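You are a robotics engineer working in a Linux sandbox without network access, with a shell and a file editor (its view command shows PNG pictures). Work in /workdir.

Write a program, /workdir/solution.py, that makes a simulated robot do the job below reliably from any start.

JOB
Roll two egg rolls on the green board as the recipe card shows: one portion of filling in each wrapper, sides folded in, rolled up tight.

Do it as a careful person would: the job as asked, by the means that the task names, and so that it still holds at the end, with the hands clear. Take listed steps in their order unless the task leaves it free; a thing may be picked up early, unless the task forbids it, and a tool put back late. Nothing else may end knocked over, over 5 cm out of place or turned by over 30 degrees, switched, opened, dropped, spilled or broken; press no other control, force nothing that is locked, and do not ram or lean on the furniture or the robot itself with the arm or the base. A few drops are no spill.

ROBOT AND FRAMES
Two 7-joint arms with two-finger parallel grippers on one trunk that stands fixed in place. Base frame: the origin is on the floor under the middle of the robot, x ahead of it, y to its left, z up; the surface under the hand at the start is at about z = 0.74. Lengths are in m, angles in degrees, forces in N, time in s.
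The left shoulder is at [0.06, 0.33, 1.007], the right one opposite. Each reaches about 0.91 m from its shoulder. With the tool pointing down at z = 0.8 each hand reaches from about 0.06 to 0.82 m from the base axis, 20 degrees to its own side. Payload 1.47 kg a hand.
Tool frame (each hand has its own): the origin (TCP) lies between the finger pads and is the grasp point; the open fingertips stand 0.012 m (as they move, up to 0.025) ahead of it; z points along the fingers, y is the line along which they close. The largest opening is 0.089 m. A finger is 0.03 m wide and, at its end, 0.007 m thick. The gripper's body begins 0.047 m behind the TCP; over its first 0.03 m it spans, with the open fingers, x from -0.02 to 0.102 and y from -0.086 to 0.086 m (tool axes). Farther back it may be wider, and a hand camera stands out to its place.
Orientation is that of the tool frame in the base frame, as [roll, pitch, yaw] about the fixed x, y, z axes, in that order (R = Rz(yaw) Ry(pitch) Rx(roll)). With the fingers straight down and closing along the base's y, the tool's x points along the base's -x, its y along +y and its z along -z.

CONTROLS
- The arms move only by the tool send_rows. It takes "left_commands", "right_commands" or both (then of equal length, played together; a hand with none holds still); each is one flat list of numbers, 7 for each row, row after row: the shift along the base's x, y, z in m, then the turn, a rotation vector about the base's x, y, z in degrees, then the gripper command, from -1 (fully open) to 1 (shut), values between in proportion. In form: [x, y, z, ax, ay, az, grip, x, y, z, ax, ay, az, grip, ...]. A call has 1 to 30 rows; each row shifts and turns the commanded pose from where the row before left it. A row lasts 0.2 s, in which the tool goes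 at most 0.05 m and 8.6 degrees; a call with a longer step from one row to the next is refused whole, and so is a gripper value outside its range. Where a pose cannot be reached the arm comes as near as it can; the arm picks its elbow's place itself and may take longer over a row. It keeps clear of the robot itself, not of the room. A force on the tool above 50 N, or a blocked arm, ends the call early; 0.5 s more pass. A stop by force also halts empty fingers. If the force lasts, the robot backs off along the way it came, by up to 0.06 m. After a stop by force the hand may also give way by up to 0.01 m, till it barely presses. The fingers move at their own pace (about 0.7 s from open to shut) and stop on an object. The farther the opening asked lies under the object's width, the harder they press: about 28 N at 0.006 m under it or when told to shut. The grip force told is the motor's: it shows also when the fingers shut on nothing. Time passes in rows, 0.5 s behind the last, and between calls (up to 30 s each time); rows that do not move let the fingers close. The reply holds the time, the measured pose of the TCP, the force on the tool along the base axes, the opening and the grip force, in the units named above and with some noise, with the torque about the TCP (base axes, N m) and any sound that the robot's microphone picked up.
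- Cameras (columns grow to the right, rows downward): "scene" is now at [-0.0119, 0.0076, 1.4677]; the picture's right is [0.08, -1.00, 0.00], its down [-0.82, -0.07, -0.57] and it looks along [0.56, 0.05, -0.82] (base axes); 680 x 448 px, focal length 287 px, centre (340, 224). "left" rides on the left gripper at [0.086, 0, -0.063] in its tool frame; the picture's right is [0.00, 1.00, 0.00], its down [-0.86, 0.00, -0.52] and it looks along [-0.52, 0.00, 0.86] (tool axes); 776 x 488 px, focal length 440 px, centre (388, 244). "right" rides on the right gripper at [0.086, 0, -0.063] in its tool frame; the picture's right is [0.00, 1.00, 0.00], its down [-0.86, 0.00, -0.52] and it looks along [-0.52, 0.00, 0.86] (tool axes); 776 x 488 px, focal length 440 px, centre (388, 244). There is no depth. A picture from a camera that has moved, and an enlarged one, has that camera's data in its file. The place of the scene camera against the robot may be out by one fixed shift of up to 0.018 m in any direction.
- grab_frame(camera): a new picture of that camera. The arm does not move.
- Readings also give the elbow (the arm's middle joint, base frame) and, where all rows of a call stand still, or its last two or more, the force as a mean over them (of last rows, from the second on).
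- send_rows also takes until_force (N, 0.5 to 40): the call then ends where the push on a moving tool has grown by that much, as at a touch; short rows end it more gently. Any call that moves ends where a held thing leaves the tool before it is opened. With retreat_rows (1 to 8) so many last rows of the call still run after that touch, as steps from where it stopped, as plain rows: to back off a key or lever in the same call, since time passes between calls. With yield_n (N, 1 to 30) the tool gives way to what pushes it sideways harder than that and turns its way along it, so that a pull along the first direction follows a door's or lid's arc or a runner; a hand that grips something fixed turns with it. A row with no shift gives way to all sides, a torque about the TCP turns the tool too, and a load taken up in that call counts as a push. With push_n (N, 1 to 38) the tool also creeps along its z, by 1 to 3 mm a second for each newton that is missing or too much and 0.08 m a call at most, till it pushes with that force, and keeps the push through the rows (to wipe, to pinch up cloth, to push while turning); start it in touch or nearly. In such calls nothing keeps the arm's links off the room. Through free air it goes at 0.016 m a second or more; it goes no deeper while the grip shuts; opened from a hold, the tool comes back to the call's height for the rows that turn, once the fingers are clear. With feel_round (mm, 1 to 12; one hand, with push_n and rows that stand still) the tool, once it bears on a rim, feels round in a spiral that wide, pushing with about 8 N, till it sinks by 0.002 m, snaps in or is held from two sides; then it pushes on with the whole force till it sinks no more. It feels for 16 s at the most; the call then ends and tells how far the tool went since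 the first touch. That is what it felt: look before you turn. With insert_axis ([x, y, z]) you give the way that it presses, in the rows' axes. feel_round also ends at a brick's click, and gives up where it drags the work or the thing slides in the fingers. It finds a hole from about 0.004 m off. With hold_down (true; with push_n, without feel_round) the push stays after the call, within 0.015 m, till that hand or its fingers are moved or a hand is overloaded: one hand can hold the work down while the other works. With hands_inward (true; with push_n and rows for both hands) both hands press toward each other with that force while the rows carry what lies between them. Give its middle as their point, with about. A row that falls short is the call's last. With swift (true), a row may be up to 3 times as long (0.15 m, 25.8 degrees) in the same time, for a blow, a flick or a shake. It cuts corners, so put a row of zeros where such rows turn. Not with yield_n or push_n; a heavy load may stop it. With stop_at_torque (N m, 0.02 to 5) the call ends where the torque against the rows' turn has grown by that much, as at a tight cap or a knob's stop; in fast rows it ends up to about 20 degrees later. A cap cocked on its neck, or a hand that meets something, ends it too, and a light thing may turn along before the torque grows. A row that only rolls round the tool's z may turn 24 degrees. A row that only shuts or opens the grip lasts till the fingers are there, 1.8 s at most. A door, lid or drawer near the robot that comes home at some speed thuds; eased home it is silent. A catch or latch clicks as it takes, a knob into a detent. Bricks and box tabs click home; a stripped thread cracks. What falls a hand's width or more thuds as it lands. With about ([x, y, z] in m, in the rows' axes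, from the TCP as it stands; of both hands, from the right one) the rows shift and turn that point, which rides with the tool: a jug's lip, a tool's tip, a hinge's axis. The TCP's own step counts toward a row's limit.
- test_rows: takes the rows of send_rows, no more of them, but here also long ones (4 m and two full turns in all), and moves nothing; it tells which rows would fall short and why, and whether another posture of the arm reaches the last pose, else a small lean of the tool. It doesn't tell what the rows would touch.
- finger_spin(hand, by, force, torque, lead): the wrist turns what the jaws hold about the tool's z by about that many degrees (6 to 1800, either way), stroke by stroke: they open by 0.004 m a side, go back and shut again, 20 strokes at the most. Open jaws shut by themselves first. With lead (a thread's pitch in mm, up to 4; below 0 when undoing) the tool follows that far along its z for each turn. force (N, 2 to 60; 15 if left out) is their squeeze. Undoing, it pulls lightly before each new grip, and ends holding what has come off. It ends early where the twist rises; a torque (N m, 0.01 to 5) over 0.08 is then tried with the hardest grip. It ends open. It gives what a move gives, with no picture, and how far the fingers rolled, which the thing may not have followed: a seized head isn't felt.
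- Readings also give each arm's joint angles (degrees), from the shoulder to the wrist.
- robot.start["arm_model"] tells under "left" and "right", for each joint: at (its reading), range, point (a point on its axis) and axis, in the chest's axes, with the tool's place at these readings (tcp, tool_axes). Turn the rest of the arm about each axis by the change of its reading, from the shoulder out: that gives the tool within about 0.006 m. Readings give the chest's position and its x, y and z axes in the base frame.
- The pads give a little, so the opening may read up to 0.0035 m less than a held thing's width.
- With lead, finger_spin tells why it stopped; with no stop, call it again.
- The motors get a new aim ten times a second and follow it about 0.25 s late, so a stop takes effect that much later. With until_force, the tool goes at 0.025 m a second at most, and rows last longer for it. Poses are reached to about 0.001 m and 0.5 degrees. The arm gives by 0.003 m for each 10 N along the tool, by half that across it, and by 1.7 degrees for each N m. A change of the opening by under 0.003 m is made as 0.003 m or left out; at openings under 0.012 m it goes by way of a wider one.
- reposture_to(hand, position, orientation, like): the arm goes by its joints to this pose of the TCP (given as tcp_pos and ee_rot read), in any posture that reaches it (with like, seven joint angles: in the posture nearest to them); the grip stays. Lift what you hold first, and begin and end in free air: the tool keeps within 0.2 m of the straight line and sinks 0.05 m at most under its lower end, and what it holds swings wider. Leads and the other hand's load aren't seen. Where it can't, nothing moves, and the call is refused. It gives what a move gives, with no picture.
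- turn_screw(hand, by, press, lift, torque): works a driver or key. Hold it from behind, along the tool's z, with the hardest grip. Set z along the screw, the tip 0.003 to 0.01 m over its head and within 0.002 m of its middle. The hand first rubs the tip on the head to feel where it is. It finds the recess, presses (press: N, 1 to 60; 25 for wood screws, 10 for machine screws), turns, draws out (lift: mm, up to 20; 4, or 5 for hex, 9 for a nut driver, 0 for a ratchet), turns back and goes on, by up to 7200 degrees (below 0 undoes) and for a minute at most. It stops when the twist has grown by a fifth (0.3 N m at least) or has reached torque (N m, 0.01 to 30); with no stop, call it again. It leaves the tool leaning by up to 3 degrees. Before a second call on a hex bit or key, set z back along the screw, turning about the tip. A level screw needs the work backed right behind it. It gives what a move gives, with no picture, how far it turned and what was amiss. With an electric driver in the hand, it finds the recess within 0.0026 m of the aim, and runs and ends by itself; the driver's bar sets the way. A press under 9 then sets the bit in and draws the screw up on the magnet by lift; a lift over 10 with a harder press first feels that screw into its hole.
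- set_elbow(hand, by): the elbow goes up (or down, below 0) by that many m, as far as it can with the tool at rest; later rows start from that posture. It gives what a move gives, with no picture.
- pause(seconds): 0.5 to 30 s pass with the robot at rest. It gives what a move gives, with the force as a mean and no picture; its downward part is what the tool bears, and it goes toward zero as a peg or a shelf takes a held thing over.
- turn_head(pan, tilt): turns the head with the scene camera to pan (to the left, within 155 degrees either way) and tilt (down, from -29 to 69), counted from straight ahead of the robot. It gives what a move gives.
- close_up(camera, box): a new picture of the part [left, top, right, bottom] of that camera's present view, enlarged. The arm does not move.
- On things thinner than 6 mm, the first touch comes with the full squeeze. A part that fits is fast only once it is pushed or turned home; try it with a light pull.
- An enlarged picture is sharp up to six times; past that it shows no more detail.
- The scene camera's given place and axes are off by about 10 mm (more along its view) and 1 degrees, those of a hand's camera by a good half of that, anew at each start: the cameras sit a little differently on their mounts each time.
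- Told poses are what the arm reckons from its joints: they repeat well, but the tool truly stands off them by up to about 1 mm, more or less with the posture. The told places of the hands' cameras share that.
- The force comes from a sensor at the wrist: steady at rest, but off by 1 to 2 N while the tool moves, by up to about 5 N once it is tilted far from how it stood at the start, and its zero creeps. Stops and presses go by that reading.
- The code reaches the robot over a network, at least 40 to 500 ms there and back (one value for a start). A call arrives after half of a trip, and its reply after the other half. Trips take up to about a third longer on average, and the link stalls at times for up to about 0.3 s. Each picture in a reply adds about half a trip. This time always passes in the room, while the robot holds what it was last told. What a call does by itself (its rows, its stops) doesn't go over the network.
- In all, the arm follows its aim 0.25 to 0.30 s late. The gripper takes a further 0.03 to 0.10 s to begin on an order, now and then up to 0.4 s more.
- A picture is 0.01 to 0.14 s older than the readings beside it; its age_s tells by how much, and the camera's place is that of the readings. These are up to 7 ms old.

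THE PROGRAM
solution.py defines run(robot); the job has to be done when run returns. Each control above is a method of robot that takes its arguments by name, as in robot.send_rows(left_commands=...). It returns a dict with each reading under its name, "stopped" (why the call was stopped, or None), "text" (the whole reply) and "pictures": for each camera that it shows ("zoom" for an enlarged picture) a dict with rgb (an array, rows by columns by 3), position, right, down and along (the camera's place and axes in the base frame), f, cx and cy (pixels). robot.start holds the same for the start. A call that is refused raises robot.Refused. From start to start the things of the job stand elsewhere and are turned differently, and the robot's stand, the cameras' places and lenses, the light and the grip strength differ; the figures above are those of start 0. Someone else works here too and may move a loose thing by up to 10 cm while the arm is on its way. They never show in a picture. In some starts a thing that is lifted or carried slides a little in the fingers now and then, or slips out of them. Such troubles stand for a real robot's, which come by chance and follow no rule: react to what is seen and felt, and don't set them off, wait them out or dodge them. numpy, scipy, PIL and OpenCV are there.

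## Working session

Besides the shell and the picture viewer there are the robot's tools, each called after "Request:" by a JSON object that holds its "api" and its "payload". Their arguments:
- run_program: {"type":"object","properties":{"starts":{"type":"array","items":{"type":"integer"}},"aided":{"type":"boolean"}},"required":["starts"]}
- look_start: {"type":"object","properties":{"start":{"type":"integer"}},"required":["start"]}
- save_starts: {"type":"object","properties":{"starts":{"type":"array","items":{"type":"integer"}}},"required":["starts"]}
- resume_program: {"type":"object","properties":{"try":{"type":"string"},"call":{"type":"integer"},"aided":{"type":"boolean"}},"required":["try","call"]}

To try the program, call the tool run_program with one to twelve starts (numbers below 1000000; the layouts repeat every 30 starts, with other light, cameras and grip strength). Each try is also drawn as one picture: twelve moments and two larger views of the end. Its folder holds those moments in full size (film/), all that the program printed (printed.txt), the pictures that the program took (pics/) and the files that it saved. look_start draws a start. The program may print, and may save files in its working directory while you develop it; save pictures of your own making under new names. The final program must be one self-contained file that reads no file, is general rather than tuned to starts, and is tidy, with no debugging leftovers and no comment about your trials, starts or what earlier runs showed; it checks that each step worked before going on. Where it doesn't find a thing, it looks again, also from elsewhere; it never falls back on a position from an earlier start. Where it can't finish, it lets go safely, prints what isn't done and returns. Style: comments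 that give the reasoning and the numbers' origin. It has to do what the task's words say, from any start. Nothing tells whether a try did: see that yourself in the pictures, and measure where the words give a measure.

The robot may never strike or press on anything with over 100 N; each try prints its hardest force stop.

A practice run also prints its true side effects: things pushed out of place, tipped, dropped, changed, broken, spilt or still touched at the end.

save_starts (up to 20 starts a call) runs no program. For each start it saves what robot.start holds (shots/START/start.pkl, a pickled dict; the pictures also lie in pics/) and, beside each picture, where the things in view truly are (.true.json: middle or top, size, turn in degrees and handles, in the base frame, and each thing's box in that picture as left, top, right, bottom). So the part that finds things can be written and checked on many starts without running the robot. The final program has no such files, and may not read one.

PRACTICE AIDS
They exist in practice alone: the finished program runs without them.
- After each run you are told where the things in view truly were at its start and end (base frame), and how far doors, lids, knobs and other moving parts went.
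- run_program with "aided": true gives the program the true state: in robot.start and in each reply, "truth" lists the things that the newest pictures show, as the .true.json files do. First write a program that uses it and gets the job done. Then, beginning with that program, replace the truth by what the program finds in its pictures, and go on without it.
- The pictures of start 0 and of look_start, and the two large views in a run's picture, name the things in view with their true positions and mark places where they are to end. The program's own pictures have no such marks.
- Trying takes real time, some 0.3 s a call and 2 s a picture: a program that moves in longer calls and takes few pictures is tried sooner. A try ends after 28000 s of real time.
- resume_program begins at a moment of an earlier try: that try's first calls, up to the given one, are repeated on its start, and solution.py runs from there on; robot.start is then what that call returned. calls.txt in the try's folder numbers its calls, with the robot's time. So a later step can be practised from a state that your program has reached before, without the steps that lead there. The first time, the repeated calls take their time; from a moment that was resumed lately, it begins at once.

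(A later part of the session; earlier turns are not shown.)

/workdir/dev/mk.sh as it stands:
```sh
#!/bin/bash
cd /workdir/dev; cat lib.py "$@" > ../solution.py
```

```bash
cd /workdir/dev2; ls; wc -l main.py devlayer.py x_a.py; cat main.py
```

```text
an.py
devlayer.py
ed.py
k1.py
k2.py
k3.py
main.py
main_v1.py
mk.sh
t1.py
t2.py
t3.py
undef.py
x_a.py
x_grip.py
x_k.py
  878 main.py
   76 devlayer.py
   22 x_a.py
  976 total
"""Roll two egg rolls on the green board."""
import itertools

import cv2
import numpy as np
from scipy.optimize import least_squares
from scipy.spatial.transform import Rotation

UP = np.array([0.0, 0.0, 1.0])

TABLE_Z = 0.74
BOARD_HALF = np.array([0.14, 0.265])
BOARD_THICK = 0.012
SHEET = 0.215
SHEET_THICK = 0.002
SHEET_PITCH = 0.25
FILLING = np.array([0.095, 0.029, 0.023])
FRONT_GAP = 0.034
ROLL_RADIUS = 0.019

WIDEST = 0.0888
FINGER_HALF = 0.015
CAMERA_IN_TOOL = np.array([0.086, 0.0, -0.063])
REACH = 0.68
WRIST_BEHIND = 0.24
PARKED_POSTURE = [0, -45, -30, 140, -20, 80, -20]
FLAT_POSTURE = [67, 10, 5, 145, -95, 70, 150]


class GiveUp(Exception):
    """A step failed and there is no safe way to go on with it."""


# ---------------------------------------------------------------- geometry

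def attitude(angles):
    """Tool orientation for (yaw, pitch, roll); all zero is fingers down, camera ahead."""
    return Rotation.from_euler('ZYX', angles, degrees=True).as_matrix() @ np.diag([1.0, -1.0, -1.0])


def tip_ahead(opening):
    """How far the fingertips stand ahead of the TCP: they swing on links 0.055 m long."""
    sideways = 0.0355 - (WIDEST - opening) / 2
    return np.sqrt(0.055 ** 2 - sideways ** 2) - 0.030


def tcp_for(point, angles, opening, offset=0.0):
    """TCP that puts the middle of the fingertips (or a point offset along tool x) at point."""
    return point - attitude(angles) @ [offset, 0.0, tip_ahead(opening)]


def nearest_turn(angle, to, period):
    return to + (angle - to + period / 2) % period - period / 2


class Frame:
    """A place and a heading: u runs the way of rolling, v to its left."""

    def __init__(self, origin, yaw):
        self.origin, self.yaw = np.array(origin, float), float(yaw)
        self.u = np.array([np.cos(np.radians(yaw)), np.sin(np.radians(yaw)), 0.0])
        self.v = np.cross(UP, self.u)

    def at(self, u=0.0, v=0.0, z=0.0):
        return self.origin + np.multiply.outer(u, self.u) + np.multiply.outer(v, self.v) + z * UP

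    def local(self, points):
        return (points - self.origin) @ np.stack([self.u, self.v], 1)

    def moved(self, u=0.0, v=0.0, turn=0.0, z=0.0):
        return Frame(self.at(u, v, z), self.yaw + turn)


# ---------------------------------------------------------------- seeing

class View:
    """A picture with its camera; mount is the camera's shift and turn off its told pose."""

    def __init__(self, picture, mount=np.zeros(6)):
        self.picture = picture
        told = np.array([picture['right'], picture['down'], picture['along']]).T
        self.eye = np.array(picture['position']) + told @ mount[:3]
        self.axes = told @ Rotation.from_rotvec(mount[3:]).as_matrix()
        self.focal, self.centre = picture['f'], np.array([picture['cx'], picture['cy']]) - 0.5

    def pixels(self, points):
        local = (points - self.eye) @ self.axes
        return self.centre + self.focal * local[..., :2] / np.maximum(local[..., 2:], 1e-3)

    def ground(self, pixels, z):
        rays = np.c_[(pixels - self.centre) / self.focal, np.ones(len(pixels))] @ self.axes.T
        return self.eye + rays * (z - self.eye[2]) / rays[:, 2:]


class Plan:
    """A view redrawn from above on the level of a frame, in cells of 1 mm."""

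    def __init__(self, view, frame, half):
        self.view, self.frame, self.half = view, frame, np.array(half)
        u, v = np.meshgrid(*[np.arange(-h, h, 0.001) for h in half], indexing='ij')
        pixels = view.pixels(frame.at(u, v)).astype(np.float32)
        rgb = cv2.remap(np.array(view.picture['rgb'], np.float32), pixels, None, cv2.INTER_LINEAR)
        red, green, blue = np.log(cv2.GaussianBlur(rgb, (0, 0), 0.8) + 4).transpose(2, 0, 1)
        # Colour ratios hold in light and shade. ln(R/G) is -0.5 on the board, 0.1 on a wrapper.
        self.board = (red - green < -0.2) & (green - blue > -0.15)
        # The fingers are nearly black, as is all outside the picture.
        self.lit = green > np.log(48)
        # Pink: red over green, less the yellowness that wrapper and wood have too.
        self.pink = red - green - 0.6 * (green - blue)

    def metres(self, cells):
        return np.asarray(cells) * 0.001 - self.half

    def rectangle(self, mask):
        """Frame (u along the short side, heading ahead) and sides of the least box round mask."""
        corners = self.metres(cv2.boxPoints(cv2.minAreaRect(np.argwhere(mask).astype(np.float32))))
        sides = sorted([corners[1] - corners[0], corners[2] - corners[1]], key=np.linalg.norm)
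        turn = nearest_turn(np.degrees(np.arctan2(sides[0][1], sides[0][0])), 0, 180)
        return self.frame.moved(*corners.mean(0), turn), np.linalg.norm(sides, axis=1)

    def dough(self):
        """Mask of the piece of wrapper, flat or folded, that lies nearest the plan's middle."""
        inside = cv2.fillConvexPoly(np.zeros(self.board.shape, np.uint8), hull(self.board), 1) > 0
        pieces = blobs(morph(inside & self.lit & ~self.board, cv2.MORPH_OPEN, 5), 3000)
        middle = self.half * 1000
        return min(pieces, key=lambda m: np.linalg.norm(np.argwhere(m).mean(0) - middle), default=None)

    def pink_mask(self):
        """Cells that are pinker than what lies around them (a filling: by 0.1 to 0.3)."""
        smooth = cv2.GaussianBlur(np.where(self.lit, np.maximum(self.pink, -0.05), 0), (0, 0), 1.5)
        levels = np.clip((smooth + 0.1) * 500, 0, 255).astype(np.uint8)
        excess = (levels.astype(float) - cv2.medianBlur(levels, 91)) / 500
        return morph((excess > 0.07) & self.lit, cv2.MORPH_CLOSE, 11), excess

    def fillings(self):
        """Frames of all fillings in view, v along their length."""
        mask, excess = self.pink_mask()
        found = []
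        for blob in blobs(morph(mask, cv2.MORPH_OPEN, 5), 1000):
            frame, (width, length) = self.rectangle(blob)
            if 0.018 < width < 0.045 and 0.075 < length < 0.115 and np.percentile(excess[blob], 85) > 0.12:
                found.append(frame)
        return found


def morph(mask, operation, size):
    disc = cv2.getStructuringElement(cv2.MORPH_ELLIPSE, (size, size))
    return cv2.morphologyEx(mask.astype(np.uint8), operation, disc) > 0


def blobs(mask, least):
    """The connected parts of mask that have at least so many cells, largest first."""
    _, labels, stats, _ = cv2.connectedComponentsWithStats(mask.astype(np.uint8))
    areas = stats[1:, cv2.CC_STAT_AREA]
    return [labels == i + 1 for i in np.argsort(-areas) if areas[i] >= least]


def hull(mask):
    parts = blobs(mask, 400)
    cells = np.argwhere(np.any(parts, axis=0))[:, ::-1] if parts else np.zeros((1, 2))
    return cv2.convexHull(cells.astype(np.int32))


def sheet_outline(view, guess):
    """First fit of a flat wrapper near guess, and the pixels where it borders on the board."""
    plan = Plan(view, guess.moved(z=SHEET_THICK / 2), (0.2, 0.2))
    sheet = plan.dough()
    if sheet is None or not 0.8 < sheet.sum() * 1e-6 / SHEET ** 2 < 1.15:
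        return None
    frame, _ = plan.rectangle(sheet)
    border = (sheet & morph(plan.board, cv2.MORPH_DILATE, 3)) | (plan.board & morph(sheet, cv2.MORPH_DILATE, 3))
    pixels = view.pixels(plan.frame.at(*plan.metres(np.argwhere(border)[::4]).T))
    return Frame(frame.at(z=-SHEET_THICK / 2), nearest_turn(frame.yaw, guess.yaw, 90)), pixels


def fit_square(pictures, outlines, start, mount, free_mount):
    """Fit the wrapper's square to its outline in some pictures, and the camera's mount if free.

    Returns the frame, the mount and the typical miss in m.
    """
    spread = np.array([0.005] * 3 + [0.01] * 3)   # a hand camera sits off by 5 mm and 0.5 degrees

    def unpack(x):
        return start.moved(x[0], x[1], 100 * x[2]), x[3:] if free_mount else mount

    def misses(x):
        frame, camera = unpack(x)
        points = [View(picture, camera).ground(pixels, frame.origin[2] + SHEET_THICK / 2)
                  for picture, pixels in zip(pictures, outlines)]
        return np.abs(frame.local(np.vstack(points))).max(1) - SHEET / 2

    def costs(x):
        # Neighbouring pixels err alike, so all together count as 60 readings good to 1 mm. Far
        # misses count less.
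        off = misses(x) / 0.001
        return np.r_[off / (1 + off ** 2) ** 0.25 * np.sqrt(60 / len(off)), unpack(x)[1] / spread]

    best = least_squares(costs, np.zeros(9 if free_mount else 3), x_scale=0.01).x
    return (*unpack(best), np.percentile(np.abs(misses(best)), 75))


def slope(x, y):
    """Median slope over all pairs, which ears and notches in an outline do not sway."""
    i, j = np.triu_indices(len(x), 1)
    return np.median((y[j] - y[i]) / (x[j] - x[i]))


class Packet:
    """A folded or part-rolled wrapper as seen from above.

    frame: at the middle of its near end, heading along it. length: from there to the far edge.
    sides: v of its right and left outline beside the filling.
    """

    def __init__(self, view, guess, length):
        self.frame = None
        for _ in range(3):
            # The outline that counts is that of the roll, at about the filling's middle height.
            plan = Plan(view, guess.moved(u=length / 2, z=0.015), (0.2, 0.16))
            mask = plan.dough()
            if mask is None:
                return
            u, v = plan.metres(np.argwhere(mask)).T
            near = np.percentile(u, 0.5)
            head = v[u < near + 0.05]
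            middle = (head.min() + head.max()) / 2
            columns = np.flatnonzero(np.abs(plan.metres(np.c_[np.zeros(mask.shape[1]), np.arange(mask.shape[1])])[:, 1] - middle) < 0.035)[::2]
            columns = columns[mask[:, columns].any(0)]
            if len(columns) < 20:
                return
            first = mask[:, columns].argmax(0)
            last = len(mask) - 1 - mask[::-1, columns].argmax(0)
            rows = np.arange(int(np.median(first)) + 10, int(np.median(last)) - 10, 2)
            turn = -slope(columns, first)
            if len(rows) > 80:
                centres = np.array([np.flatnonzero(mask[row]).mean() for row in rows])
                turn = slope(rows, centres)
            near, far = plan.metres(np.c_[[np.median(first), np.median(last)], [0, 0]])[:, 0]
            # The far edge lies on the board, so it is sighted down to that level.
            edge = view.ground(view.pixels(plan.frame.at(far, middle))[None], guess.origin[2] + 0.004)[0]
            guess = plan.frame.moved(near, middle, np.degrees(np.arctan(turn)), z=-0.015)
            length = guess.local(edge)[0]
        self.frame, self.length = guess, length
        self.width = head.max() - head.min()
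        self.tail_off = np.mean(v[u > far - 0.02]) - middle
        pink, _ = plan.pink_mask()
        spots = blobs(pink & mask, 100)
        self.pink = self.frame.local(plan.frame.at(*plan.metres(np.argwhere(spots[0])).T)) if spots else None


# ---------------------------------------------------------------- moving

class Hand:
    """One arm with its camera."""

    def __init__(self, robot, side):
        self.robot, self.side, self.reading = robot, side, robot.start
        self.sign = 1 if side == 'left' else -1
        self.shoulder = np.array(robot.start['chest position']) + robot.start['arm_model'][side]['point'][0]
        # The last joint is at mid range at yaw 0, which the left hand nears from below and the
        # right from above.
        self.angles = np.array([nearest_turn(self.read('ee_rot')[2], -180 * self.sign, 360), 0.0, 0.0])
        self.opening = WIDEST
        self.mount = None
        self.parked = self.flat = False

    def read(self, name):
        return np.array(self.reading[f'{self.side}_{name}'])

    @property
    def pos(self):
        return self.read('tcp_pos')

    @property
    def rot(self):
        return Rotation.from_euler('xyz', self.read('ee_rot'), degrees=True).as_matrix()

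    @property
    def tip(self):
        return self.pos + self.rot[:, 2] * tip_ahead(self.read('width'))

    def reaches(self, point):
        return 0.2 < np.linalg.norm((point - self.shoulder)[:2]) < REACH

    def send(self, steps, **options):
        """Play steps (shift, turn, opening); returns why they were stopped, or None."""
        self.parked = False
        rows = [[*shift, *turn, np.clip(1 - 2 * opening / WIDEST, -1, 1)] for shift, turn, opening in steps]
        self.opening = steps[-1][2]
        for first in range(0, len(rows), 30):
            commands = np.ravel(rows[first:first + 30]).tolist()
            self.reading = self.robot.send_rows(**{f'{self.side}_commands': commands}, **options)
            if self.reading['stopped']:
                return self.reading['stopped']
        return None

    def steps_through(self, poses, start=None):
        """Steps through poses (TCP, angles, opening), from start or else the present pose."""
        steps = []
        pos, rot = (self.pos, self.rot) if start is None else (start[0], attitude(start[1]))
        for target, angles, opening in poses:
            turn = Rotation.from_matrix(attitude(angles) @ rot.T).as_rotvec(degrees=True)
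            steps.append((target - pos, turn, opening))
            pos, rot = target, attitude(angles)
        return steps

    def follow(self, route, holding=False):
        """Go along the legs (TCP, angles, opening, metres a row) that route() gives.

        A stop asks route() anew. With holding, returns False where the held thing gets lost.
        """
        for _ in range(5):
            turned = Rotation.from_matrix(self.rot @ attitude((0, 0, 0))).as_euler('ZYX', degrees=True)
            turned[0] = nearest_turn(turned[0], self.angles[0], 360)
            self.angles = turned
            poses = [(self.pos, turned, self.opening)]
            for *end, step in route():
                start = poses[-1]
                count = int(max(np.linalg.norm(end[0] - start[0]) / step, np.linalg.norm(end[1] - start[1]) / 7.5,
                                abs(end[2] - start[2]) / 0.015)) + 1
                # Each leg begins with a row at rest, which keeps the lagging arm from cutting corners.
                poses += [tuple(a + (b - a) * t for a, b in zip(start, end))
                          for t in np.linspace(0, 1, count + 1)[len(poses) == 1:]]
            stopped = self.send(self.steps_through(poses[1:]))
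            target, angles, _ = poses[-1]
            self.angles = min((pose[1] for pose in poses), key=self.turn_to)
            # Coming off something soft also reads as the loss of a held thing.
            if stopped and 'left the tool' not in stopped:
                raise GiveUp(f'the {self.side} arm met something: {stopped}')
            if stopped and holding:
                return False
            if not stopped and np.linalg.norm(target - self.pos) < 0.004 and self.turn_to(angles) < 3:
< truncated lines 354-598 >
...les, 0.048), angles, 0.048)
        if hand.touch(hand.tip[2] - level - (0.0095 if shallow else 0.004), 1.5):
            if hand.tip[2] > level + 0.012:
                return False
            hand.move(hand.pos + 0.002 * UP)
        # The jaws press 10 N harder for each mm, and a filling is soft. So they close by 0.7 mm
        # a time till they feel it, each time from 6 mm wider, as they make no step under 3 mm.
        hand.grip(0.037)
        for opening in np.arange(0.0274, 0.02, -0.0007):
            hand.grip(opening + 0.0062, opening + 0.0031, opening)
            if hand.read('grasp_force') > 0.7:
                self.note('grip', hand=hand)
                return True
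        hand.grip(0.045)
        return False

    def carry(self, hand, filling, goal, shallow):
        """Take the filling to goal; tells whether it arrived in the fingers."""
        arrived = False
        if self.pick(hand, filling, shallow):
            over_floor = hand.tip[2] - self.filling_level(hand.tip)
            angles = np.array(self.grip_angles(hand, goal))
            down = tcp_for(goal.at(z=SHEET_THICK + over_floor + 0.0005), angles, hand.opening)
            high = down[2] + 0.032
            arrived = hand.follow(lambda: [(np.r_[hand.pos[:2], high], hand.angles, hand.opening, 0.015),
                                           (np.r_[down[:2], high], angles, hand.opening, 0.025),
                                           (down, angles, hand.opening, 0.008)], holding=True)
            hand.grip(0.032, 0.038, 0.045)
        hand.move(hand.pos + 0.06 * UP, step=0.02)
        return arrived

    def fill(self, index):
        """See to it that one filling lies across the wrapper near its front; returns the last view."""
        self.placed.pop(index, None)
        for attempt in range(12):
            viewer = self.nearest_hand(self.sheets[index].origin)
            view = self.measure_sheet(viewer, index)
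            sheet = self.sheets[index]
            goal = sheet.moved(u=self.front_gap(index) - SHEET / 2)
            plan = Plan(view, sheet.moved(z=SHEET_THICK + FILLING[2] / 2), (0.2, 0.2))
            lying = [f for f in self.free_fillings(plan, goal.origin)
                     if np.abs(sheet.local(f.origin)).max() < SHEET / 2 + 0.02]
            if lying:
                filling = lying[0]
                off, skew = goal.local(filling.origin), nearest_turn(filling.yaw - goal.yaw, 0, 180)
                self.note('placed', frame=filling, off=off, skew=skew)
                if abs(off[0]) < 0.003 and abs(off[1]) < 0.004 and abs(skew) < 3:
                    self.placed[index] = filling
                    return view
            else:
                filling = self.next_lead()
            able = sorted((hand for hand in self.hands if hand.reaches(filling.origin)),
                          key=lambda hand: (not hand.reaches(goal.origin), hand is not viewer))
            hand, shallow = able[0], not lying and attempt % 3 == 2
            if not hand.reaches(goal.origin):
                # Only the other hand reaches the wrapper: set the filling down where both do.
                if self.placed:
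                    break
                relay = goal.moved(v=hand.sign * SHEET_PITCH)
                if not self.carry(hand, filling, relay, shallow):
                    continue
                hand, filling, shallow = viewer, relay, False
            self.carry(hand, filling, goal, shallow)
        raise GiveUp('the filling would not stay in its place')

    def front_gap(self, index):
        return FRONT_GAP

    # -- step 2

    def pinch_and_fold(self, hand, edge, side):
        """Fold in the side (1 left, -1 right) whose edge is at the frame's origin."""
        out = side * edge.v
        inside, opening, tilt = 0.022, 0.034, 2
        angles = np.array([edge.yaw, 0, -side * tilt])
        hand.travel(tcp_for(edge.at(v=side * (opening / 2 - inside), z=0.008), angles, opening), angles, opening)
        hand.touch(0.012, 2)
        hand.press(4, rows=2)
        hand.press(4, -out * (opening - 0.008) / 2, rows=4, opening=0.008)
        hand.press(4, rows=1, opening=0.0)
        self.note('pinch', hand=hand)
        if hand.read('width') > 0.0015:
            start = hand.tip
            across = SHEET / 2 - 0.016 + (start - edge.origin) @ out
            arc = []
            for k in np.arange(1, 11) / 10:
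                sweep = 0.8 * np.pi * k
                tip = start - out * across * (1 - np.cos(sweep)) / (1 - np.cos(0.8 * np.pi)) + UP * 0.035 * np.sin(sweep)
                leaning = angles + [0, 0, side * 25 * k]
                arc.append((tcp_for(tip, leaning, 0.01), leaning, 0.0))
            hand.send(hand.steps_through(arc))
            hand.angles = arc[-1][1]
        hand.grip(0.016, 0.016)
        hand.move(hand.pos - 0.04 * hand.rot[:, 2], step=0.014)

    def open_edge(self, view, sheet, side):
        """Frame of the wrapper as its side's edge now lies, or None if that side is folded."""
        plan = Plan(view, sheet.moved(z=SHEET_THICK), (0.2, 0.2))
        mask = plan.dough()
        if mask is None:
            raise GiveUp('the wrapper is out of sight')
        u, v = plan.metres(np.argwhere(mask)).T
        stations = np.arange(-0.07, 0.071, 0.01)
        edge = np.array([side * np.max(side * v[np.abs(u - a) < 0.003], initial=0) for a in stations])
        self.note('edge', side=side, edge=edge[::2].round(3))
        if np.median(side * edge) < 0.085:
            return None
        turn = slope(stations, edge)
        strip = side * (v - np.median(edge)) > -0.03
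        ahead = (u[strip].min() + u[strip].max()) / 2
        return sheet.moved(ahead, np.median(edge) - side * SHEET / 2, np.degrees(np.arctan(turn)))

    def fold_sides(self, index):
        view = self.fill(index)
        sheet = self.sheets[index]
        hand = self.nearest_hand(sheet.origin)
        along = sheet.local(self.placed[index].origin)[0]
        for side in (-1, 1):
            for attempt in range(4):
                found = self.open_edge(view, sheet, side)
                if found is None:
                    break
                if attempt == 3:
                    raise GiveUp('a side would not stay folded in')
                sheet = found
                self.pinch_and_fold(hand, sheet.moved(along + 0.04, side * SHEET / 2), side)
                view = self.look_flat(hand, sheet)
        packet = self.packet_in(view, sheet.moved(u=-SHEET / 2), SHEET)
        # The flaps stand up over the filling and blur the near end; the far edge is sharp.
        packet.frame, packet.length = packet.frame.moved(u=packet.length - SHEET), SHEET
        for u in (0.185, 0.143, 0.1):
            self.press_tail(hand, packet.frame.moved(u, packet.tail_off * u / SHEET), 0.085, 8)
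        return packet

    def press_tail(self, hand, spot, opening, force):
        """Set both fingertips on the flat part of a packet. Leaning the hand adds to its reach."""
        excess = np.linalg.norm((spot.origin - hand.shoulder)[:2]) - REACH
        angles = (spot.yaw, -np.clip(excess / 0.003, 0, 30), 0)
        hand.travel(tcp_for(spot.at(z=0.018), angles, opening), angles, opening, safe_z=self.z + 0.085)
        hand.touch(0.02, 2.5)
        hand.press(force)

    def packet_in(self, view, guess, length):
        packet = Packet(view, guess, length)
        if packet.frame is None:
            raise GiveUp('the wrapper is out of sight')
        self.note('packet', packet=packet)
        if packet.length > SHEET + 0.03 or abs(packet.frame.yaw - self.board.yaw) > 40:
            raise GiveUp('the wrapper is out of shape')
        return packet

    # -- steps 3 and 4

    def look_packet(self, hand, packet):
        """Measure the packet from over its near end, again if it is not where it was thought to be."""
        for _ in range(4):
            guess = packet.frame
            view = hand.look(guess.at(u=0.015, z=0.25), (guess.yaw, -50, 0))
            packet = self.packet_in(view, guess, packet.length)
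            u, v = guess.local(packet.frame.origin)
            if -0.018 < u < 0.05 and abs(v) < 0.03:
                return packet
        raise GiveUp('the wrapper is out of sight')

    def drag(self, packet, goal):
        """Slide the packet by its tail till its frame is goal."""
        frame = packet.frame
        hold = min(0.1, packet.length - 0.012)
        hand = self.use(self.nearest_hand((frame.at(hold) + goal.at(hold)) / 2))
        self.press_tail(hand, frame.moved(u=hold), 0.07, 3)
        shift, turn = goal.at(hold) - frame.at(hold), goal.yaw - frame.yaw
        hand.press(3, shift, turn, rows=int(max(np.linalg.norm(shift) / 0.006, abs(turn) / 1.5)) + 1)
        hand.move(hand.pos + 0.03 * UP, step=0.008)
        packet.frame = goal

    def strain(self, hand, frame, length):
        """By how far the wrist would leave its free room in rolling a packet up from frame."""
        wrist = frame.at(np.linspace(0, length + 0.05, 4) - WRIST_BEHIND)
        own, other = [np.linalg.norm((wrist - h.shoulder)[:, :2], axis=1) for h in self.hands[::hand.sign]]
        return max(0.28 - own.min(), own.max() - 0.6, 0.22 - other.min(), 0)

    def lane(self, packet, room):
        """The hand to roll with, and the nearest place between room (board v) where it can."""
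        frame, length = packet.frame, packet.length
        far = min(self.board.local(frame.at(length))[0], 0.08)
        best = (np.inf,)
        for v, turn in itertools.product(np.linspace(*room, 15), range(-16, 17, 2)):
            end = self.board.moved(far, v, turn)
            goal = end.moved(u=-length)
            if room[0] - 0.005 < self.board.local(goal.origin)[1] < room[1] + 0.005:
                way = np.linalg.norm(goal.origin - frame.origin) + np.linalg.norm(end.origin - frame.at(length))
                for hand in self.hands:
                    best = min(best, (way + 20 * self.strain(hand, goal, length), hand, goal), key=lambda b: b[0])
        return best[1:]

    def stroke(self, hand, core, top, lead, advance, nose, force, opening=0.065, pace=0.0011):
        """Roll the packet, whose middle is at core, on by advance under the fingers' sides."""
        angles = np.array([core.yaw, nose - 90, 0])
        nose = np.radians(nose)

        def pose(rolled):
            turned = np.arcsin(lead / ROLL_RADIUS) + rolled / ROLL_RADIUS
            contact = min(turned, nose)
            unwound = ROLL_RADIUS * (turned - contact)
            tip = core.at(rolled + ROLL_RADIUS * np.sin(contact) + unwound * np.cos(nose), 0,
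                          top + ROLL_RADIUS * (np.cos(contact) - 1) - unwound * np.sin(nose))
            return tcp_for(tip, angles, opening, -FINGER_HALF), angles, opening

        poses = [pose(rolled) for rolled in np.linspace(0, advance, int(advance / pace) + 2)]
        steps = hand.steps_through(poses[1:], poses[0])
        hand.travel(tcp_for(core.at(lead, 0, 0.068), angles, WIDEST, -FINGER_HALF), angles, safe_z=self.z + 0.085)
        hand.grip(WIDEST, WIDEST, WIDEST)
        free = hand.read('contact_force')
        self.note('free', hand=hand)

        def height():
            return (hand.tip - FINGER_HALF * hand.rot[:, 0])[2] - self.z

        hand.move(poses[0][0], opening=opening, step=0.006)
        hand.touch(height() - 0.016, 2.5)
        if height() > 0.02:
            hand.press(force + free[2], rows=4)
        done = sliding = 0
        while done < len(steps):
            push = hand.read('contact_force') - free
            self.note('stroke', hand=hand, frame=core, height=height())
            sliding = sliding + 1 if -push @ core.u > 0.37 * max(push[2], 3) else 0
            if height() < (0.013 if done else 0.02) or sliding == 2:
                self.note('abort', done=done, sliding=sliding)
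                break
            hand.push_through(steps[done:done + 8], force + free[2])
            done += 8
        else:
            self.note('stroke', hand=hand, frame=core, height=height())
        hand.move(hand.pos + 0.016 * UP, step=0.002)
        return advance * min(done / len(steps), 1)

    def roll_up(self, packet, room):
        hand, goal = self.lane(packet, room)
        self.note('lane', hand=hand, frame=goal, length=packet.length)
        self.drag(packet, goal)
        packet = self.look_packet(self.use(hand), packet)
        bias = 0.0
        for _ in range(9):
            far = self.board.local(packet.frame.at(packet.length))[0]
            if far > 0.105 or self.strain(hand, packet.frame, packet.length) > 0.045:
                hand, goal = self.lane(packet, room)
                self.note('lane', hand=hand, frame=goal, length=packet.length)
                self.drag(packet, goal)
                packet = self.look_packet(self.use(hand), packet)
            before = packet.length
            rolled = self.next_stroke(hand, packet, bias)
            packet.frame, packet.length = packet.frame.moved(u=rolled / 2), before - rolled / 2
            packet = self.look_packet(hand, packet)
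            if packet.length < 0.062:
                return packet
            if before - packet.length > 0.025:
                bias = 0.0
            else:
                # Fingers set too far back shove the roll at once; too far ahead, they lose it later.
                bias = np.clip(bias + (0.007 if rolled < 0.03 else -0.004), -0.006, 0.014)
        raise GiveUp('the roll would not close')

    def next_stroke(self, hand, packet, bias):
        if packet.pink is not None and len(packet.pink) > 200:
            core = np.percentile(packet.pink[:, 0], 95) - 0.011
            return self.stroke(hand, packet.frame.moved(u=core + bias), 0.036, -0.003, 0.066, 8, 12)
        core = 0.026
        return self.stroke(hand, packet.frame.moved(u=core + bias), 0.048, -0.004, min(0.076, packet.length - core + 0.012), 8, 12)

    def work(self):
        self.find_board()
        self.calibrate(self.hands[0], 1)
        self.calibrate(self.hands[1], 0)
        self.board = Frame((self.sheets[0].origin + self.sheets[1].origin) / 2, self.sheets[0].yaw)
        self.fill(1)
        limit = np.clip(-0.045 - self.board.origin[1], -0.18, -0.12)
        room = (-0.19, limit)
        for index in (0, 1):
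            try:
                roll = self.roll_up(self.fold_sides(index), room)
                limit = self.board.local(roll.frame.origin)[1]
            except GiveUp as trouble:
                print(f'Not done: the {("right", "left")[index]} roll: {trouble}')
                limit = -0.09
            room = (limit + 0.165, 0.19)

    def clear(self):
        for hand in self.hands:
            try:
                hand.park()
            except GiveUp as trouble:
                print(f'Not done: moving clear: {trouble}')


def run(robot):
    cook = Cook(robot)
    try:
        cook.work()
    except GiveUp as trouble:
        print(f'Not done: {trouble}')
    cook.clear()
```

```bash
cd /workdir/dev2; cat devlayer.py x_a.py mk.sh an.py ed.py; ls /workdir; ls /workdir/runs 2>/dev/null | tail
```

```text
# ======================================================== dev layer (logging only)
import pickle, time, traceback
LOG = open('log.txt', 'a')
def log(*a): print(*a, file=LOG, flush=True)
def r3(x, n=3): return np.round(np.array(x, float), n).tolist()

class Spy:
    def __init__(s, robot): s.r = robot; s.start = robot.start; s.Refused = robot.Refused; s.truth = None; s.n = 0; s.pic = None
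    def __getattr__(s, name):
        def call(**kw):
            r = getattr(s.r, name)(**kw); s.n += 1
            if name in ('grab_frame', 'close_up'):
                s.truth = r.get('truth'); s.pic = list(r['pictures'].values())[0]
            if name == 'send_rows':
                h = 'left' if 'left_commands' in kw else 'right'
                log('   .%d t=%s %s n=%d %s p=%s F=%s w=%s g=%s %s %s' % (s.n, r['time'], h[0], len(kw[h + '_commands']) // 7, 'P' if 'push_n' in kw else 'U' if 'until_force' in kw else '-', r[h + '_tcp_pos'], r[h + '_contact_force'], r[h + '_width'], r[h + '_grasp_force'], (r['stopped'] or '')[:60], r.get('sound') or ''))
            return r
        return call

class DevCook(Cook):
    count = 0; tag = 'x'; watch = True
    def near(s, name, p):
        ts = [t for t in (s.robot.truth or []) if name in t['name'] and np.linalg.norm((np.array(t['centre']) - p)[:2]) < 0.13]
        return min(ts, key=lambda t: np.linalg.norm(np.array(t['centre']) - p), default=None)
    def keep(s, name):
        cv2.imwrite(name + '.jpg', np.ascontiguousarray(np.array(s.robot.pic['rgb'], np.uint8)[..., ::-1]))
    def note(s, what, **k):
        out = ''
        f = k.get('frame')
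        if what in ('calibrated', 'sheet'):
            t = s.near('wrapper', f.origin); out = 'miss %.4f z %.4f' % (k['miss'], s.z)
            if t: out += ' err %s' % r3(f.local(np.array(t['own_corners']).mean(0)), 4)
            if what == 'calibrated': out += ' mount %s' % r3(k['hand'].mount, 4)
        elif what in ('filling', 'placed'):
            t = s.near('pork', f.origin)
            if t: out = 'err %s yawerr %.1f tilt %s' % (r3(f.local(np.array(t['centre'])), 4), nearest_turn(t['yaw'] + 90 - f.yaw, 0, 180), t['tilt'])
            if what == 'placed': out += ' off %s skew %.1f' % (r3(k['off'], 4), k['skew'])
        elif what in ('grip', 'pinch'): out = 'w %s g %s' % (k['hand'].read('width'), k['hand'].read('grasp_force'))
        elif what == 'packet':
            p = k['packet']; s.count += 1; name = '%s%02d' % (s.tag, s.count); s.keep(name)
            out = '%s at %s yaw %.1f L %.3f W %.3f tail %.3f' % (name, r3(s.board.local(p.frame.origin)), p.frame.yaw, p.length, p.width, p.tail_off)
            if p.pink is not None: out += ' pink %s n%d' % (r3(np.percentile(p.pink[:, 0], [5, 95])), len(p.pink))
            t = s.near('pork', p.frame.origin); w = s.near('wrapper', p.frame.at(p.length / 2))
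            if t: out += ' | core %s skew %.0f tilt %s' % (r3(p.frame.local(np.array(t['centre']))), nearest_turn(t['yaw'] + 90 - p.frame.yaw, 0, 180), t['tilt'])
            if w: out += ' | far %s top %.3f open %s' % (r3(p.frame.local(np.array(w['own_corners'])[2:].mean(0))), w['top_z'] - s.z, w['lies_open'])
        elif what == 'free':
            h = k['hand']; s.free = h.read('contact_force'), h.read('torque'); out = '%s q %s E %s' % (h.side, r3(h.read('joint angles'), 0), r3(h.read('elbow'), 2))
        elif what == 'lane':
            h = k['hand']; out = '%s near %s turn %.0f strain %.3f' % (h.side, r3(s.board.local(f.origin)), f.yaw - s.board.yaw, s.strain(h, f, k['length']))
        elif what == 'stroke':
            h = k['hand']; F = h.read('contact_force') - s.free[0]; T = h.read('torque') - s.free[1]
            x = -(T @ f.v + 0.008 * (F @ f.u)) / max(F[2], 1)
            out = 'tcp %.3f z %.4f F %.1f %.1f %.1f contact %.3f (%.3f) side %.3f' % (f.local(h.pos)[0], k['height'], F @ f.u, F @ f.v, F[2], f.local(h.pos)[0] + x, x, T @ f.u / max(F[2], 1))
            if s.watch:
                s.robot.grab_frame(camera=h.side)
                t = s.near('pork', h.pos); w = s.near('wrapper', h.pos)
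                if t: out += ' | core %.3f z %.3f tilt %s skew %.0f' % (f.local(np.array(t['centre']))[0], t['centre'][2] - s.z, t['tilt'], nearest_turn(t['yaw'] + 90 - f.yaw, 0, 180))
                if w: out += ' far %.3f' % f.local(np.array(w['own_corners'])[2:].mean(0))[0]
        else: out = ' '.join('%s=%s' % kv for kv in k.items())
        log(what, '#%d' % s.robot.n, out)
    def fold_sides(s, index):
        s.tag = 'RL'[index]; s.count = 0; s.index = index; log('==', s.tag)
        return super().fold_sides(index)

def run(robot):
    cook = COOK(Spy(robot))
    try:
        cook.work()
    except GiveUp as trouble:
        print(f'Not done: {trouble}')
    except Exception:
        print(traceback.format_exc())
    cook.clear()
COOK = DevCook
class X(DevCook):
    def __init__(s, robot):
        super().__init__(robot)
        rng = np.random.default_rng(int(np.array(robot.start['pictures']['scene']['rgb']).sum()) + 3)
        opts = dict(nose=[6, 10], F=[10, 14], l1=[-.001, -.004], l2=[0, -.004], l3=[-.003, -.007])
        flips = {k: rng.integers(2) for k in opts}
        s.P = [{k: v[(flips[k] + i) % 2] for k, v in opts.items()} for i in range(2)]
    def roll_up(s, packet, room):
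        s.p = s.P[s.index]; s.strokes = 0; log('PARAMS', s.p)
        return super().roll_up(packet, room)
    def next_stroke(s, hand, packet, bias):
        p = s.p; s.strokes += 1
        if s.strokes > 5: raise GiveUp('stroke limit')
        if packet.pink is not None and len(packet.pink) > 200:
            core = np.percentile(packet.pink[:, 0], 95) - 0.011
            log('STROKE flip %.3f bias %.3f' % (core, bias))
            return s.stroke(hand, packet.frame.moved(u=core + bias), 0.036, p['l1'], 0.066, p['nose'], p['F'])
        core = 0.027 if packet.length > 0.12 else 0.025
        advance = min(0.076, packet.length - core + 0.012)
        log('STROKE on %.3f bias %.3f' % (advance, bias))
        return s.stroke(hand, packet.frame.moved(u=core + bias), 0.048, p['l2'] if packet.length > 0.12 else p['l3'], advance, p['nose'], p['F'])
COOK = X
#!/bin/bash
cd /workdir/dev2; cat main.py devlayer.py "$@" > ../solution.py; python3 -m pyflakes main.py 2>/dev/null; python3 -c "import ast;ast.parse(open('/workdir/solution.py').read())"
import sys,re,glob
for d in sorted(glob.glob('/workdir/runs/%s_*'%sys.argv[1]),key=lambda x:int(x.split('start')[1])):
    if len(sys.argv)>2 and d.split('start')[1] not in sys.argv[2:]: continue
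    cur=[]
    def flush():
        if cur:
            print('    c0 %d mu'%round(cur[0][2]*1000),' '.join('%d'%(-c[1]*100) for c in cur),'|tilt',' '.join('%s'%c[3] for c in cur),'|c %d Fmin %d'%(round(cur[-1][2]*1000),min(c[4] for c in cur)),end=''); cur.clear()
    for l in open(d+'/log.txt'):
        if l.startswith('stroke'):
            m=re.search(r'z (\S+) F (\S+) (\S+) (\S+)',l); k=re.search(r'core (\S+) z \S+ tilt (\S+)',l)
            cur.append((float(m[1]),float(m[2])/max(1,float(m[4])),float(k[1]) if k else -.099,k[2] if k else '?',float(m[4])))
            continue
        if l.startswith('   .'): continue
        flush()
        if l.startswith('abort'): print(' ABORT',end='')
        if l.startswith('lane'): print(' lane',l.split()[2][0],end='')
        if l.startswith('=='): print('\n'+d.split('_')[-1],l.strip()[3:],end=' ')
        if l.startswith('PARAMS'): print(re.sub(r"[':,{}]",'',l[7:]).strip(),end='')
        if l.startswith('packet') and not re.search(r' [RL]01 ',l):
            m=re.search(r'(\w\d\d) at .* L (\S+) W (\S+)',l); k=re.search(r'core \[(\S+), (\S+)\] skew (\S+) tilt (\S+)',l); w=re.search(r'far \[(\S+), .* top (\S+)',l)
            print(' ->',m[1],'L%d W%d'%(round(float(m[2])*1000),round(float(m[3])*1000)),('fc%d sk%s t%s'%(round((float(w[1])-float(k[1]))*1000),k[3],k[4]) if k and w else ''))
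    flush()
    t=open(d+'/printed.txt').read().strip()
    if t: print('  !!',t[-300:])
class Ed:
    def __init__(s,f='main.py'): s.f=f; s.s=open(f).read()
    def rep(s,a,b):
        assert s.s.count(a)==1,(s.s.count(a),a)
        s.s=s.s.replace(a,b)
    def between(s,a,b,new):
        assert s.s.count(a)==1,(s.s.count(a),a)
        i=s.s.index(a); j=s.s.index(b,i); s.s=s.s[:i]+new+s.s[j:]
    def save(s): open(s.f,'w').write(s.s)
dev
dev2
pics
runs
shots
solution.py
start0
036_start10
036_start12
036_start13
036_start14
036_start2
036_start4
036_start6
036_start7
036_start8
036_start9
```

```bash
cd /workdir/dev2; sed -n 350,602p main.py
```

```text
    def touch(self, depth, force):
        """Sink by depth at the most, till the push grows by force; tells whether it did."""
        count = int(np.ceil(depth / 0.002))
        stopped = self.send([(-UP * depth / count, np.zeros(3), self.opening)] * count, until_force=force)
        return stopped is not None

    def press(self, force, shift=np.zeros(3), turn=0.0, rows=3, opening=None):
        """Shift and turn (about the vertical) in so many rows while pushing straight down."""
        openings = np.linspace(self.opening, self.opening if opening is None else opening, rows + 1)[1:]
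        self.push_through([(shift / rows, UP * turn / rows, width) for width in openings], force)
        self.angles = self.angles + [turn, 0, 0]

    def push_through(self, steps, force):
        while steps:
            stopped = self.send(steps[:30], push_n=float(force), insert_axis=[0, 0, -1])
            if stopped and 'left the tool' not in stopped:
                raise GiveUp(f'the {self.side} arm met something: {stopped}')
            steps = steps[int(stopped.split('row ')[1].split()[0]) if stopped else 30:]

    def travel(self, target, angles, opening=WIDEST, safe_z=0.85):
        """Up, across and down, so that the fingers clear all that lies on the table."""
        angles = np.array(angles, float)
        if (angles[1] < -45) != self.flat:
            self.change_posture()

        def route():
            legs = []
            if np.linalg.norm((target - self.pos)[:2]) > 0.004 or self.turn_to(angles) > 3:
                if self.pos[2] < safe_z - 0.005:
                    legs.append((np.r_[self.pos[:2], safe_z], self.angles, self.opening, 0.03))
                legs.append((np.r_[target[:2], max(target[2], safe_z)], angles, opening, 0.04))
            return legs + [(target, angles, opening, 0.02)]

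        self.follow(route)

    def change_posture(self):
        """Go from fingers down to fingers ahead or back, in the free room in front of the robot."""
        porch, ahead = np.array([0.35, 0.0, TABLE_Z + 0.21]), np.array([0.0, -72.0, 0.0])
        self.travel(porch, ahead if self.flat else (0, 0, 0), safe_z=TABLE_Z + 0.15)
        if self.flat:
            self.move(porch, (0, 0, 0))
        else:
            # Left to itself the arm would hang its wrist into the table or swing its elbow back
            # into the camera's mast. This posture has both on top, and rows keep them there.
            if not self.reposture(porch, ahead, FLAT_POSTURE):
                self.move(porch, ahead)
        self.flat = not self.flat

    def reposture(self, target, angles, joints):
        """Go by the joints to a pose, in the posture nearest to joints; tells whether it could."""
        orientation = Rotation.from_matrix(attitude(angles)).as_euler('xyz', degrees=True)
        try:
            self.reading = self.robot.reposture_to(hand=self.side, position=target.tolist(),
                                                   orientation=orientation.tolist(), like=joints)
        except self.robot.Refused:
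            return False
        self.angles = np.array(angles, float)
        return True

    def park(self):
        if not self.parked:
            place = np.array([0.27, 0.53 * self.sign, TABLE_Z + 0.28])
            try:
                self.travel(place, (0, 0, 0), safe_z=TABLE_Z + 0.17)
            except GiveUp:
                if not self.reposture(place, (0, 0, 0), PARKED_POSTURE):
                    raise
            self.parked, self.flat = True, False

    def look(self, eye=None, angles=None):
        """A view from here, or with the camera at eye."""
        if eye is not None:
            self.travel(eye - attitude(angles) @ CAMERA_IN_TOOL, angles)
        picture = self.robot.grab_frame(camera=self.side)['pictures'][self.side]
        return View(picture, np.zeros(6) if self.mount is None else self.mount)


# ---------------------------------------------------------------- the job

class Cook:
    def __init__(self, robot):
        self.robot = robot
        self.hands = [Hand(robot, 'left'), Hand(robot, 'right')]
        self.board = None
        self.sheets = []
        self.z = TABLE_Z + BOARD_THICK
        self.felt = False
        self.leads = []
        self.searches = itertools.cycle([(self.overview, 0), (self.survey, -0.02), (self.survey, 0.1),
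                                         (self.overview, 1), (self.overview, 2), (self.overview, 3)])
        self.placed = {}

    def use(self, hand):
        for other in self.hands:
            if other is not hand:
                other.park()
        return hand

    def nearest_hand(self, point):
        return min(self.hands, key=lambda hand: np.linalg.norm(point - hand.shoulder))

    def overview(self, aim):
        """Plan of the table from the head, turned one of four ways (0: as it stands)."""
        for hand in self.hands:
            hand.park()
        if aim:
            self.robot.turn_head(pan=(0, -25, 25)[aim - 1], tilt=52)
        view = View(self.robot.grab_frame(camera='scene')['pictures']['scene'])
        return Plan(view, Frame([0.52, 0.05, self.z], 0), (0.42, 0.65))

    def survey(self, ahead):
        """Plan, from the right hand, of the table beyond the board's right end, where the dish is."""
        spot = self.board.moved(ahead, -0.4)
        return Plan(self.look_flat(self.use(self.hands[1]), spot), spot, (0.25, 0.3))

    def find_board(self):
        for plan in map(self.overview, range(4)):
            for green in blobs(plan.board, 20000)[:1]:
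                board, size = plan.rectangle(green)
                inside = cv2.fillConvexPoly(np.zeros(green.shape, np.uint8), hull(green), 1) > 0
                sheets = blobs(morph(inside & ~green, cv2.MORPH_OPEN, 15), 30000)
                if np.abs(size - 2 * BOARD_HALF).max() < 0.04 and len(sheets) == 2:
                    frames = [plan.rectangle(sheet)[0] for sheet in sheets]
                    frames = [Frame(f.origin, nearest_turn(f.yaw, board.yaw, 90)) for f in frames]
                    self.board = board
                    self.sheets = sorted(frames, key=lambda f: board.local(f.origin)[1])
                    self.leads = self.free_fillings(plan, board.origin)
                    return
        raise GiveUp('the green board with two wrappers is not in sight')

    def feel_level(self, hand, frame):
        angles = (frame.yaw, 0, 0)
        hand.travel(tcp_for(frame.at(u=-0.05, z=0.03), angles, 0.04), angles, 0.04)
        if not hand.touch(0.05, 2):
            raise GiveUp('no board under the wrapper')
        self.z = hand.tip[2] - SHEET_THICK
        for place in [self.board] + self.sheets:
            place.origin[2] = self.z
        self.felt = True

    def look_flat(self, hand, frame, yaw=None):
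        yaw = frame.yaw if yaw is None else yaw
        return hand.look(Frame(frame.origin, yaw).at(u=0.06, z=0.3), (yaw, -15, 0))

    def calibrate(self, hand, index):
        """Find how the hand's camera sits, from three views of one wrapper."""
        self.use(hand)
        if not self.felt:
            self.feel_level(hand, self.sheets[index])
        for _ in range(3):
            guess = self.sheets[index]
            way = guess.origin - hand.shoulder
            bearing = np.degrees(np.arctan2(way[1], way[0]))
            views = [self.look_flat(hand, guess, bearing + turn) for turn in (-75, 0, 75)]
            found = [sheet_outline(view, guess) for view in views]
            if all(found):
                frame, mount, miss = fit_square([view.picture for view in views], [f[1] for f in found],
                                                found[1][0], None, True)
                if miss < 0.0012:
                    hand.mount = mount
                    self.note('calibrated', hand=hand, frame=frame, miss=miss)
                    self.sheets[index] = frame
                    return
            self.find_board()
        raise GiveUp(f'the {hand.side} camera does not make out a wrapper')

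    def measure_sheet(self, hand, index):
        """Look at a flat wrapper; returns the view."""
        self.use(hand)
        for _ in range(3):
            view = self.look_flat(hand, self.sheets[index])
            found = sheet_outline(view, self.sheets[index])
            if found:
                frame, _, miss = fit_square([view.picture], [found[1]], found[0], hand.mount, False)
                if miss < 0.002:
                    self.sheets[index] = frame
                    self.note('sheet', frame=frame, miss=miss)
                    return view
            self.find_board()
        raise GiveUp('a wrapper does not lie flat and in sight')

    def note(self, what, **things):
        pass

    # -- step 1

    def filling_level(self, point):
        """Height of what a filling lies on: a wrapper, or the dish's floor, 5 mm over the table."""
        on_board = (np.abs(self.board.local(point)) < BOARD_HALF).all()
        return self.z + SHEET_THICK if on_board else self.z - BOARD_THICK + 0.005

    def free_fillings(self, plan, near):
        """The fillings in a plan that are not yet in place and are in reach, the nearest first."""
        found = [f for f in plan.fillings()
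                 if all(np.linalg.norm((f.origin - other.origin)[:2]) > 0.05 for other in self.placed.values())
                 and any(hand.reaches(f.origin) for hand in self.hands)]
        return sorted(found, key=lambda f: np.linalg.norm(f.origin - near))

    def next_lead(self):
        """A place where a filling was seen. With none left, the head and the right hand search in turn."""
        for _ in range(7):
            if self.leads:
                return self.leads.pop(0)
            search, where = next(self.searches)
            self.leads = self.free_fillings(search(where), self.board.origin)
        raise GiveUp('no filling in sight')

    def grip_angles(self, hand, frame):
        return (nearest_turn(frame.yaw + 90, -60 * hand.sign, 180), 0, 0)

    def pick(self, hand, filling, shallow):
        self.use(hand)
        for _ in range(3):
            level = self.filling_level(filling.origin)
            above = np.r_[filling.origin[:2], level + 0.11]
            hand.travel(above, self.grip_angles(hand, filling))
            middle = Frame(np.r_[above[:2], level + FILLING[2] / 2], filling.yaw)
            found = self.free_fillings(Plan(hand.look(), middle, (0.16, 0.16)), middle.origin)
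            if not found or not hand.reaches(found[0].origin):
                return False
            filling = found[0]
            self.note('filling', frame=filling)
            if np.linalg.norm(filling.origin - middle.origin) < 0.03:
                break
        else:
            return False
        angles = self.grip_angles(hand, filling)
        hand.move(tcp_for(filling.at(z=0.025), angles, 0.048), angles, 0.048)
        if hand.touch(hand.tip[2] - level - (0.0095 if shallow else 0.004), 1.5):
            if hand.tip[2] > level + 0.012:
                return False
            hand.move(hand.pos + 0.002 * UP)
        # The jaws press 10 N harder for each mm, and a filling is soft. So they close by 0.7 mm
        # a time till they feel it, each time from 6 mm wider, as they make no step under 3 mm.
        hand.grip(0.037)
        for opening in np.arange(0.0274, 0.02, -0.0007):
            hand.grip(opening + 0.0062, opening + 0.0031, opening)
            if hand.read('grasp_force') > 0.7:
                self.note('grip', hand=hand)
                return True
        hand.grip(0.045)
        return False

    def carry(self, hand, filling, goal, shallow):
        """Take the filling to goal; tells whether it arrived in the fingers."""
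        arrived = False
        if self.pick(hand, filling, shallow):
            over_floor = hand.tip[2] - self.filling_level(hand.tip)
            angles = np.array(self.grip_angles(hand, goal))
            down = tcp_for(goal.at(z=SHEET_THICK + over_floor + 0.0005), angles, hand.opening)
            high = down[2] + 0.032
            arrived = hand.follow(lambda: [(np.r_[hand.pos[:2], high], hand.angles, hand.opening, 0.015),
                                           (np.r_[down[:2], high], angles, hand.opening, 0.025),
```

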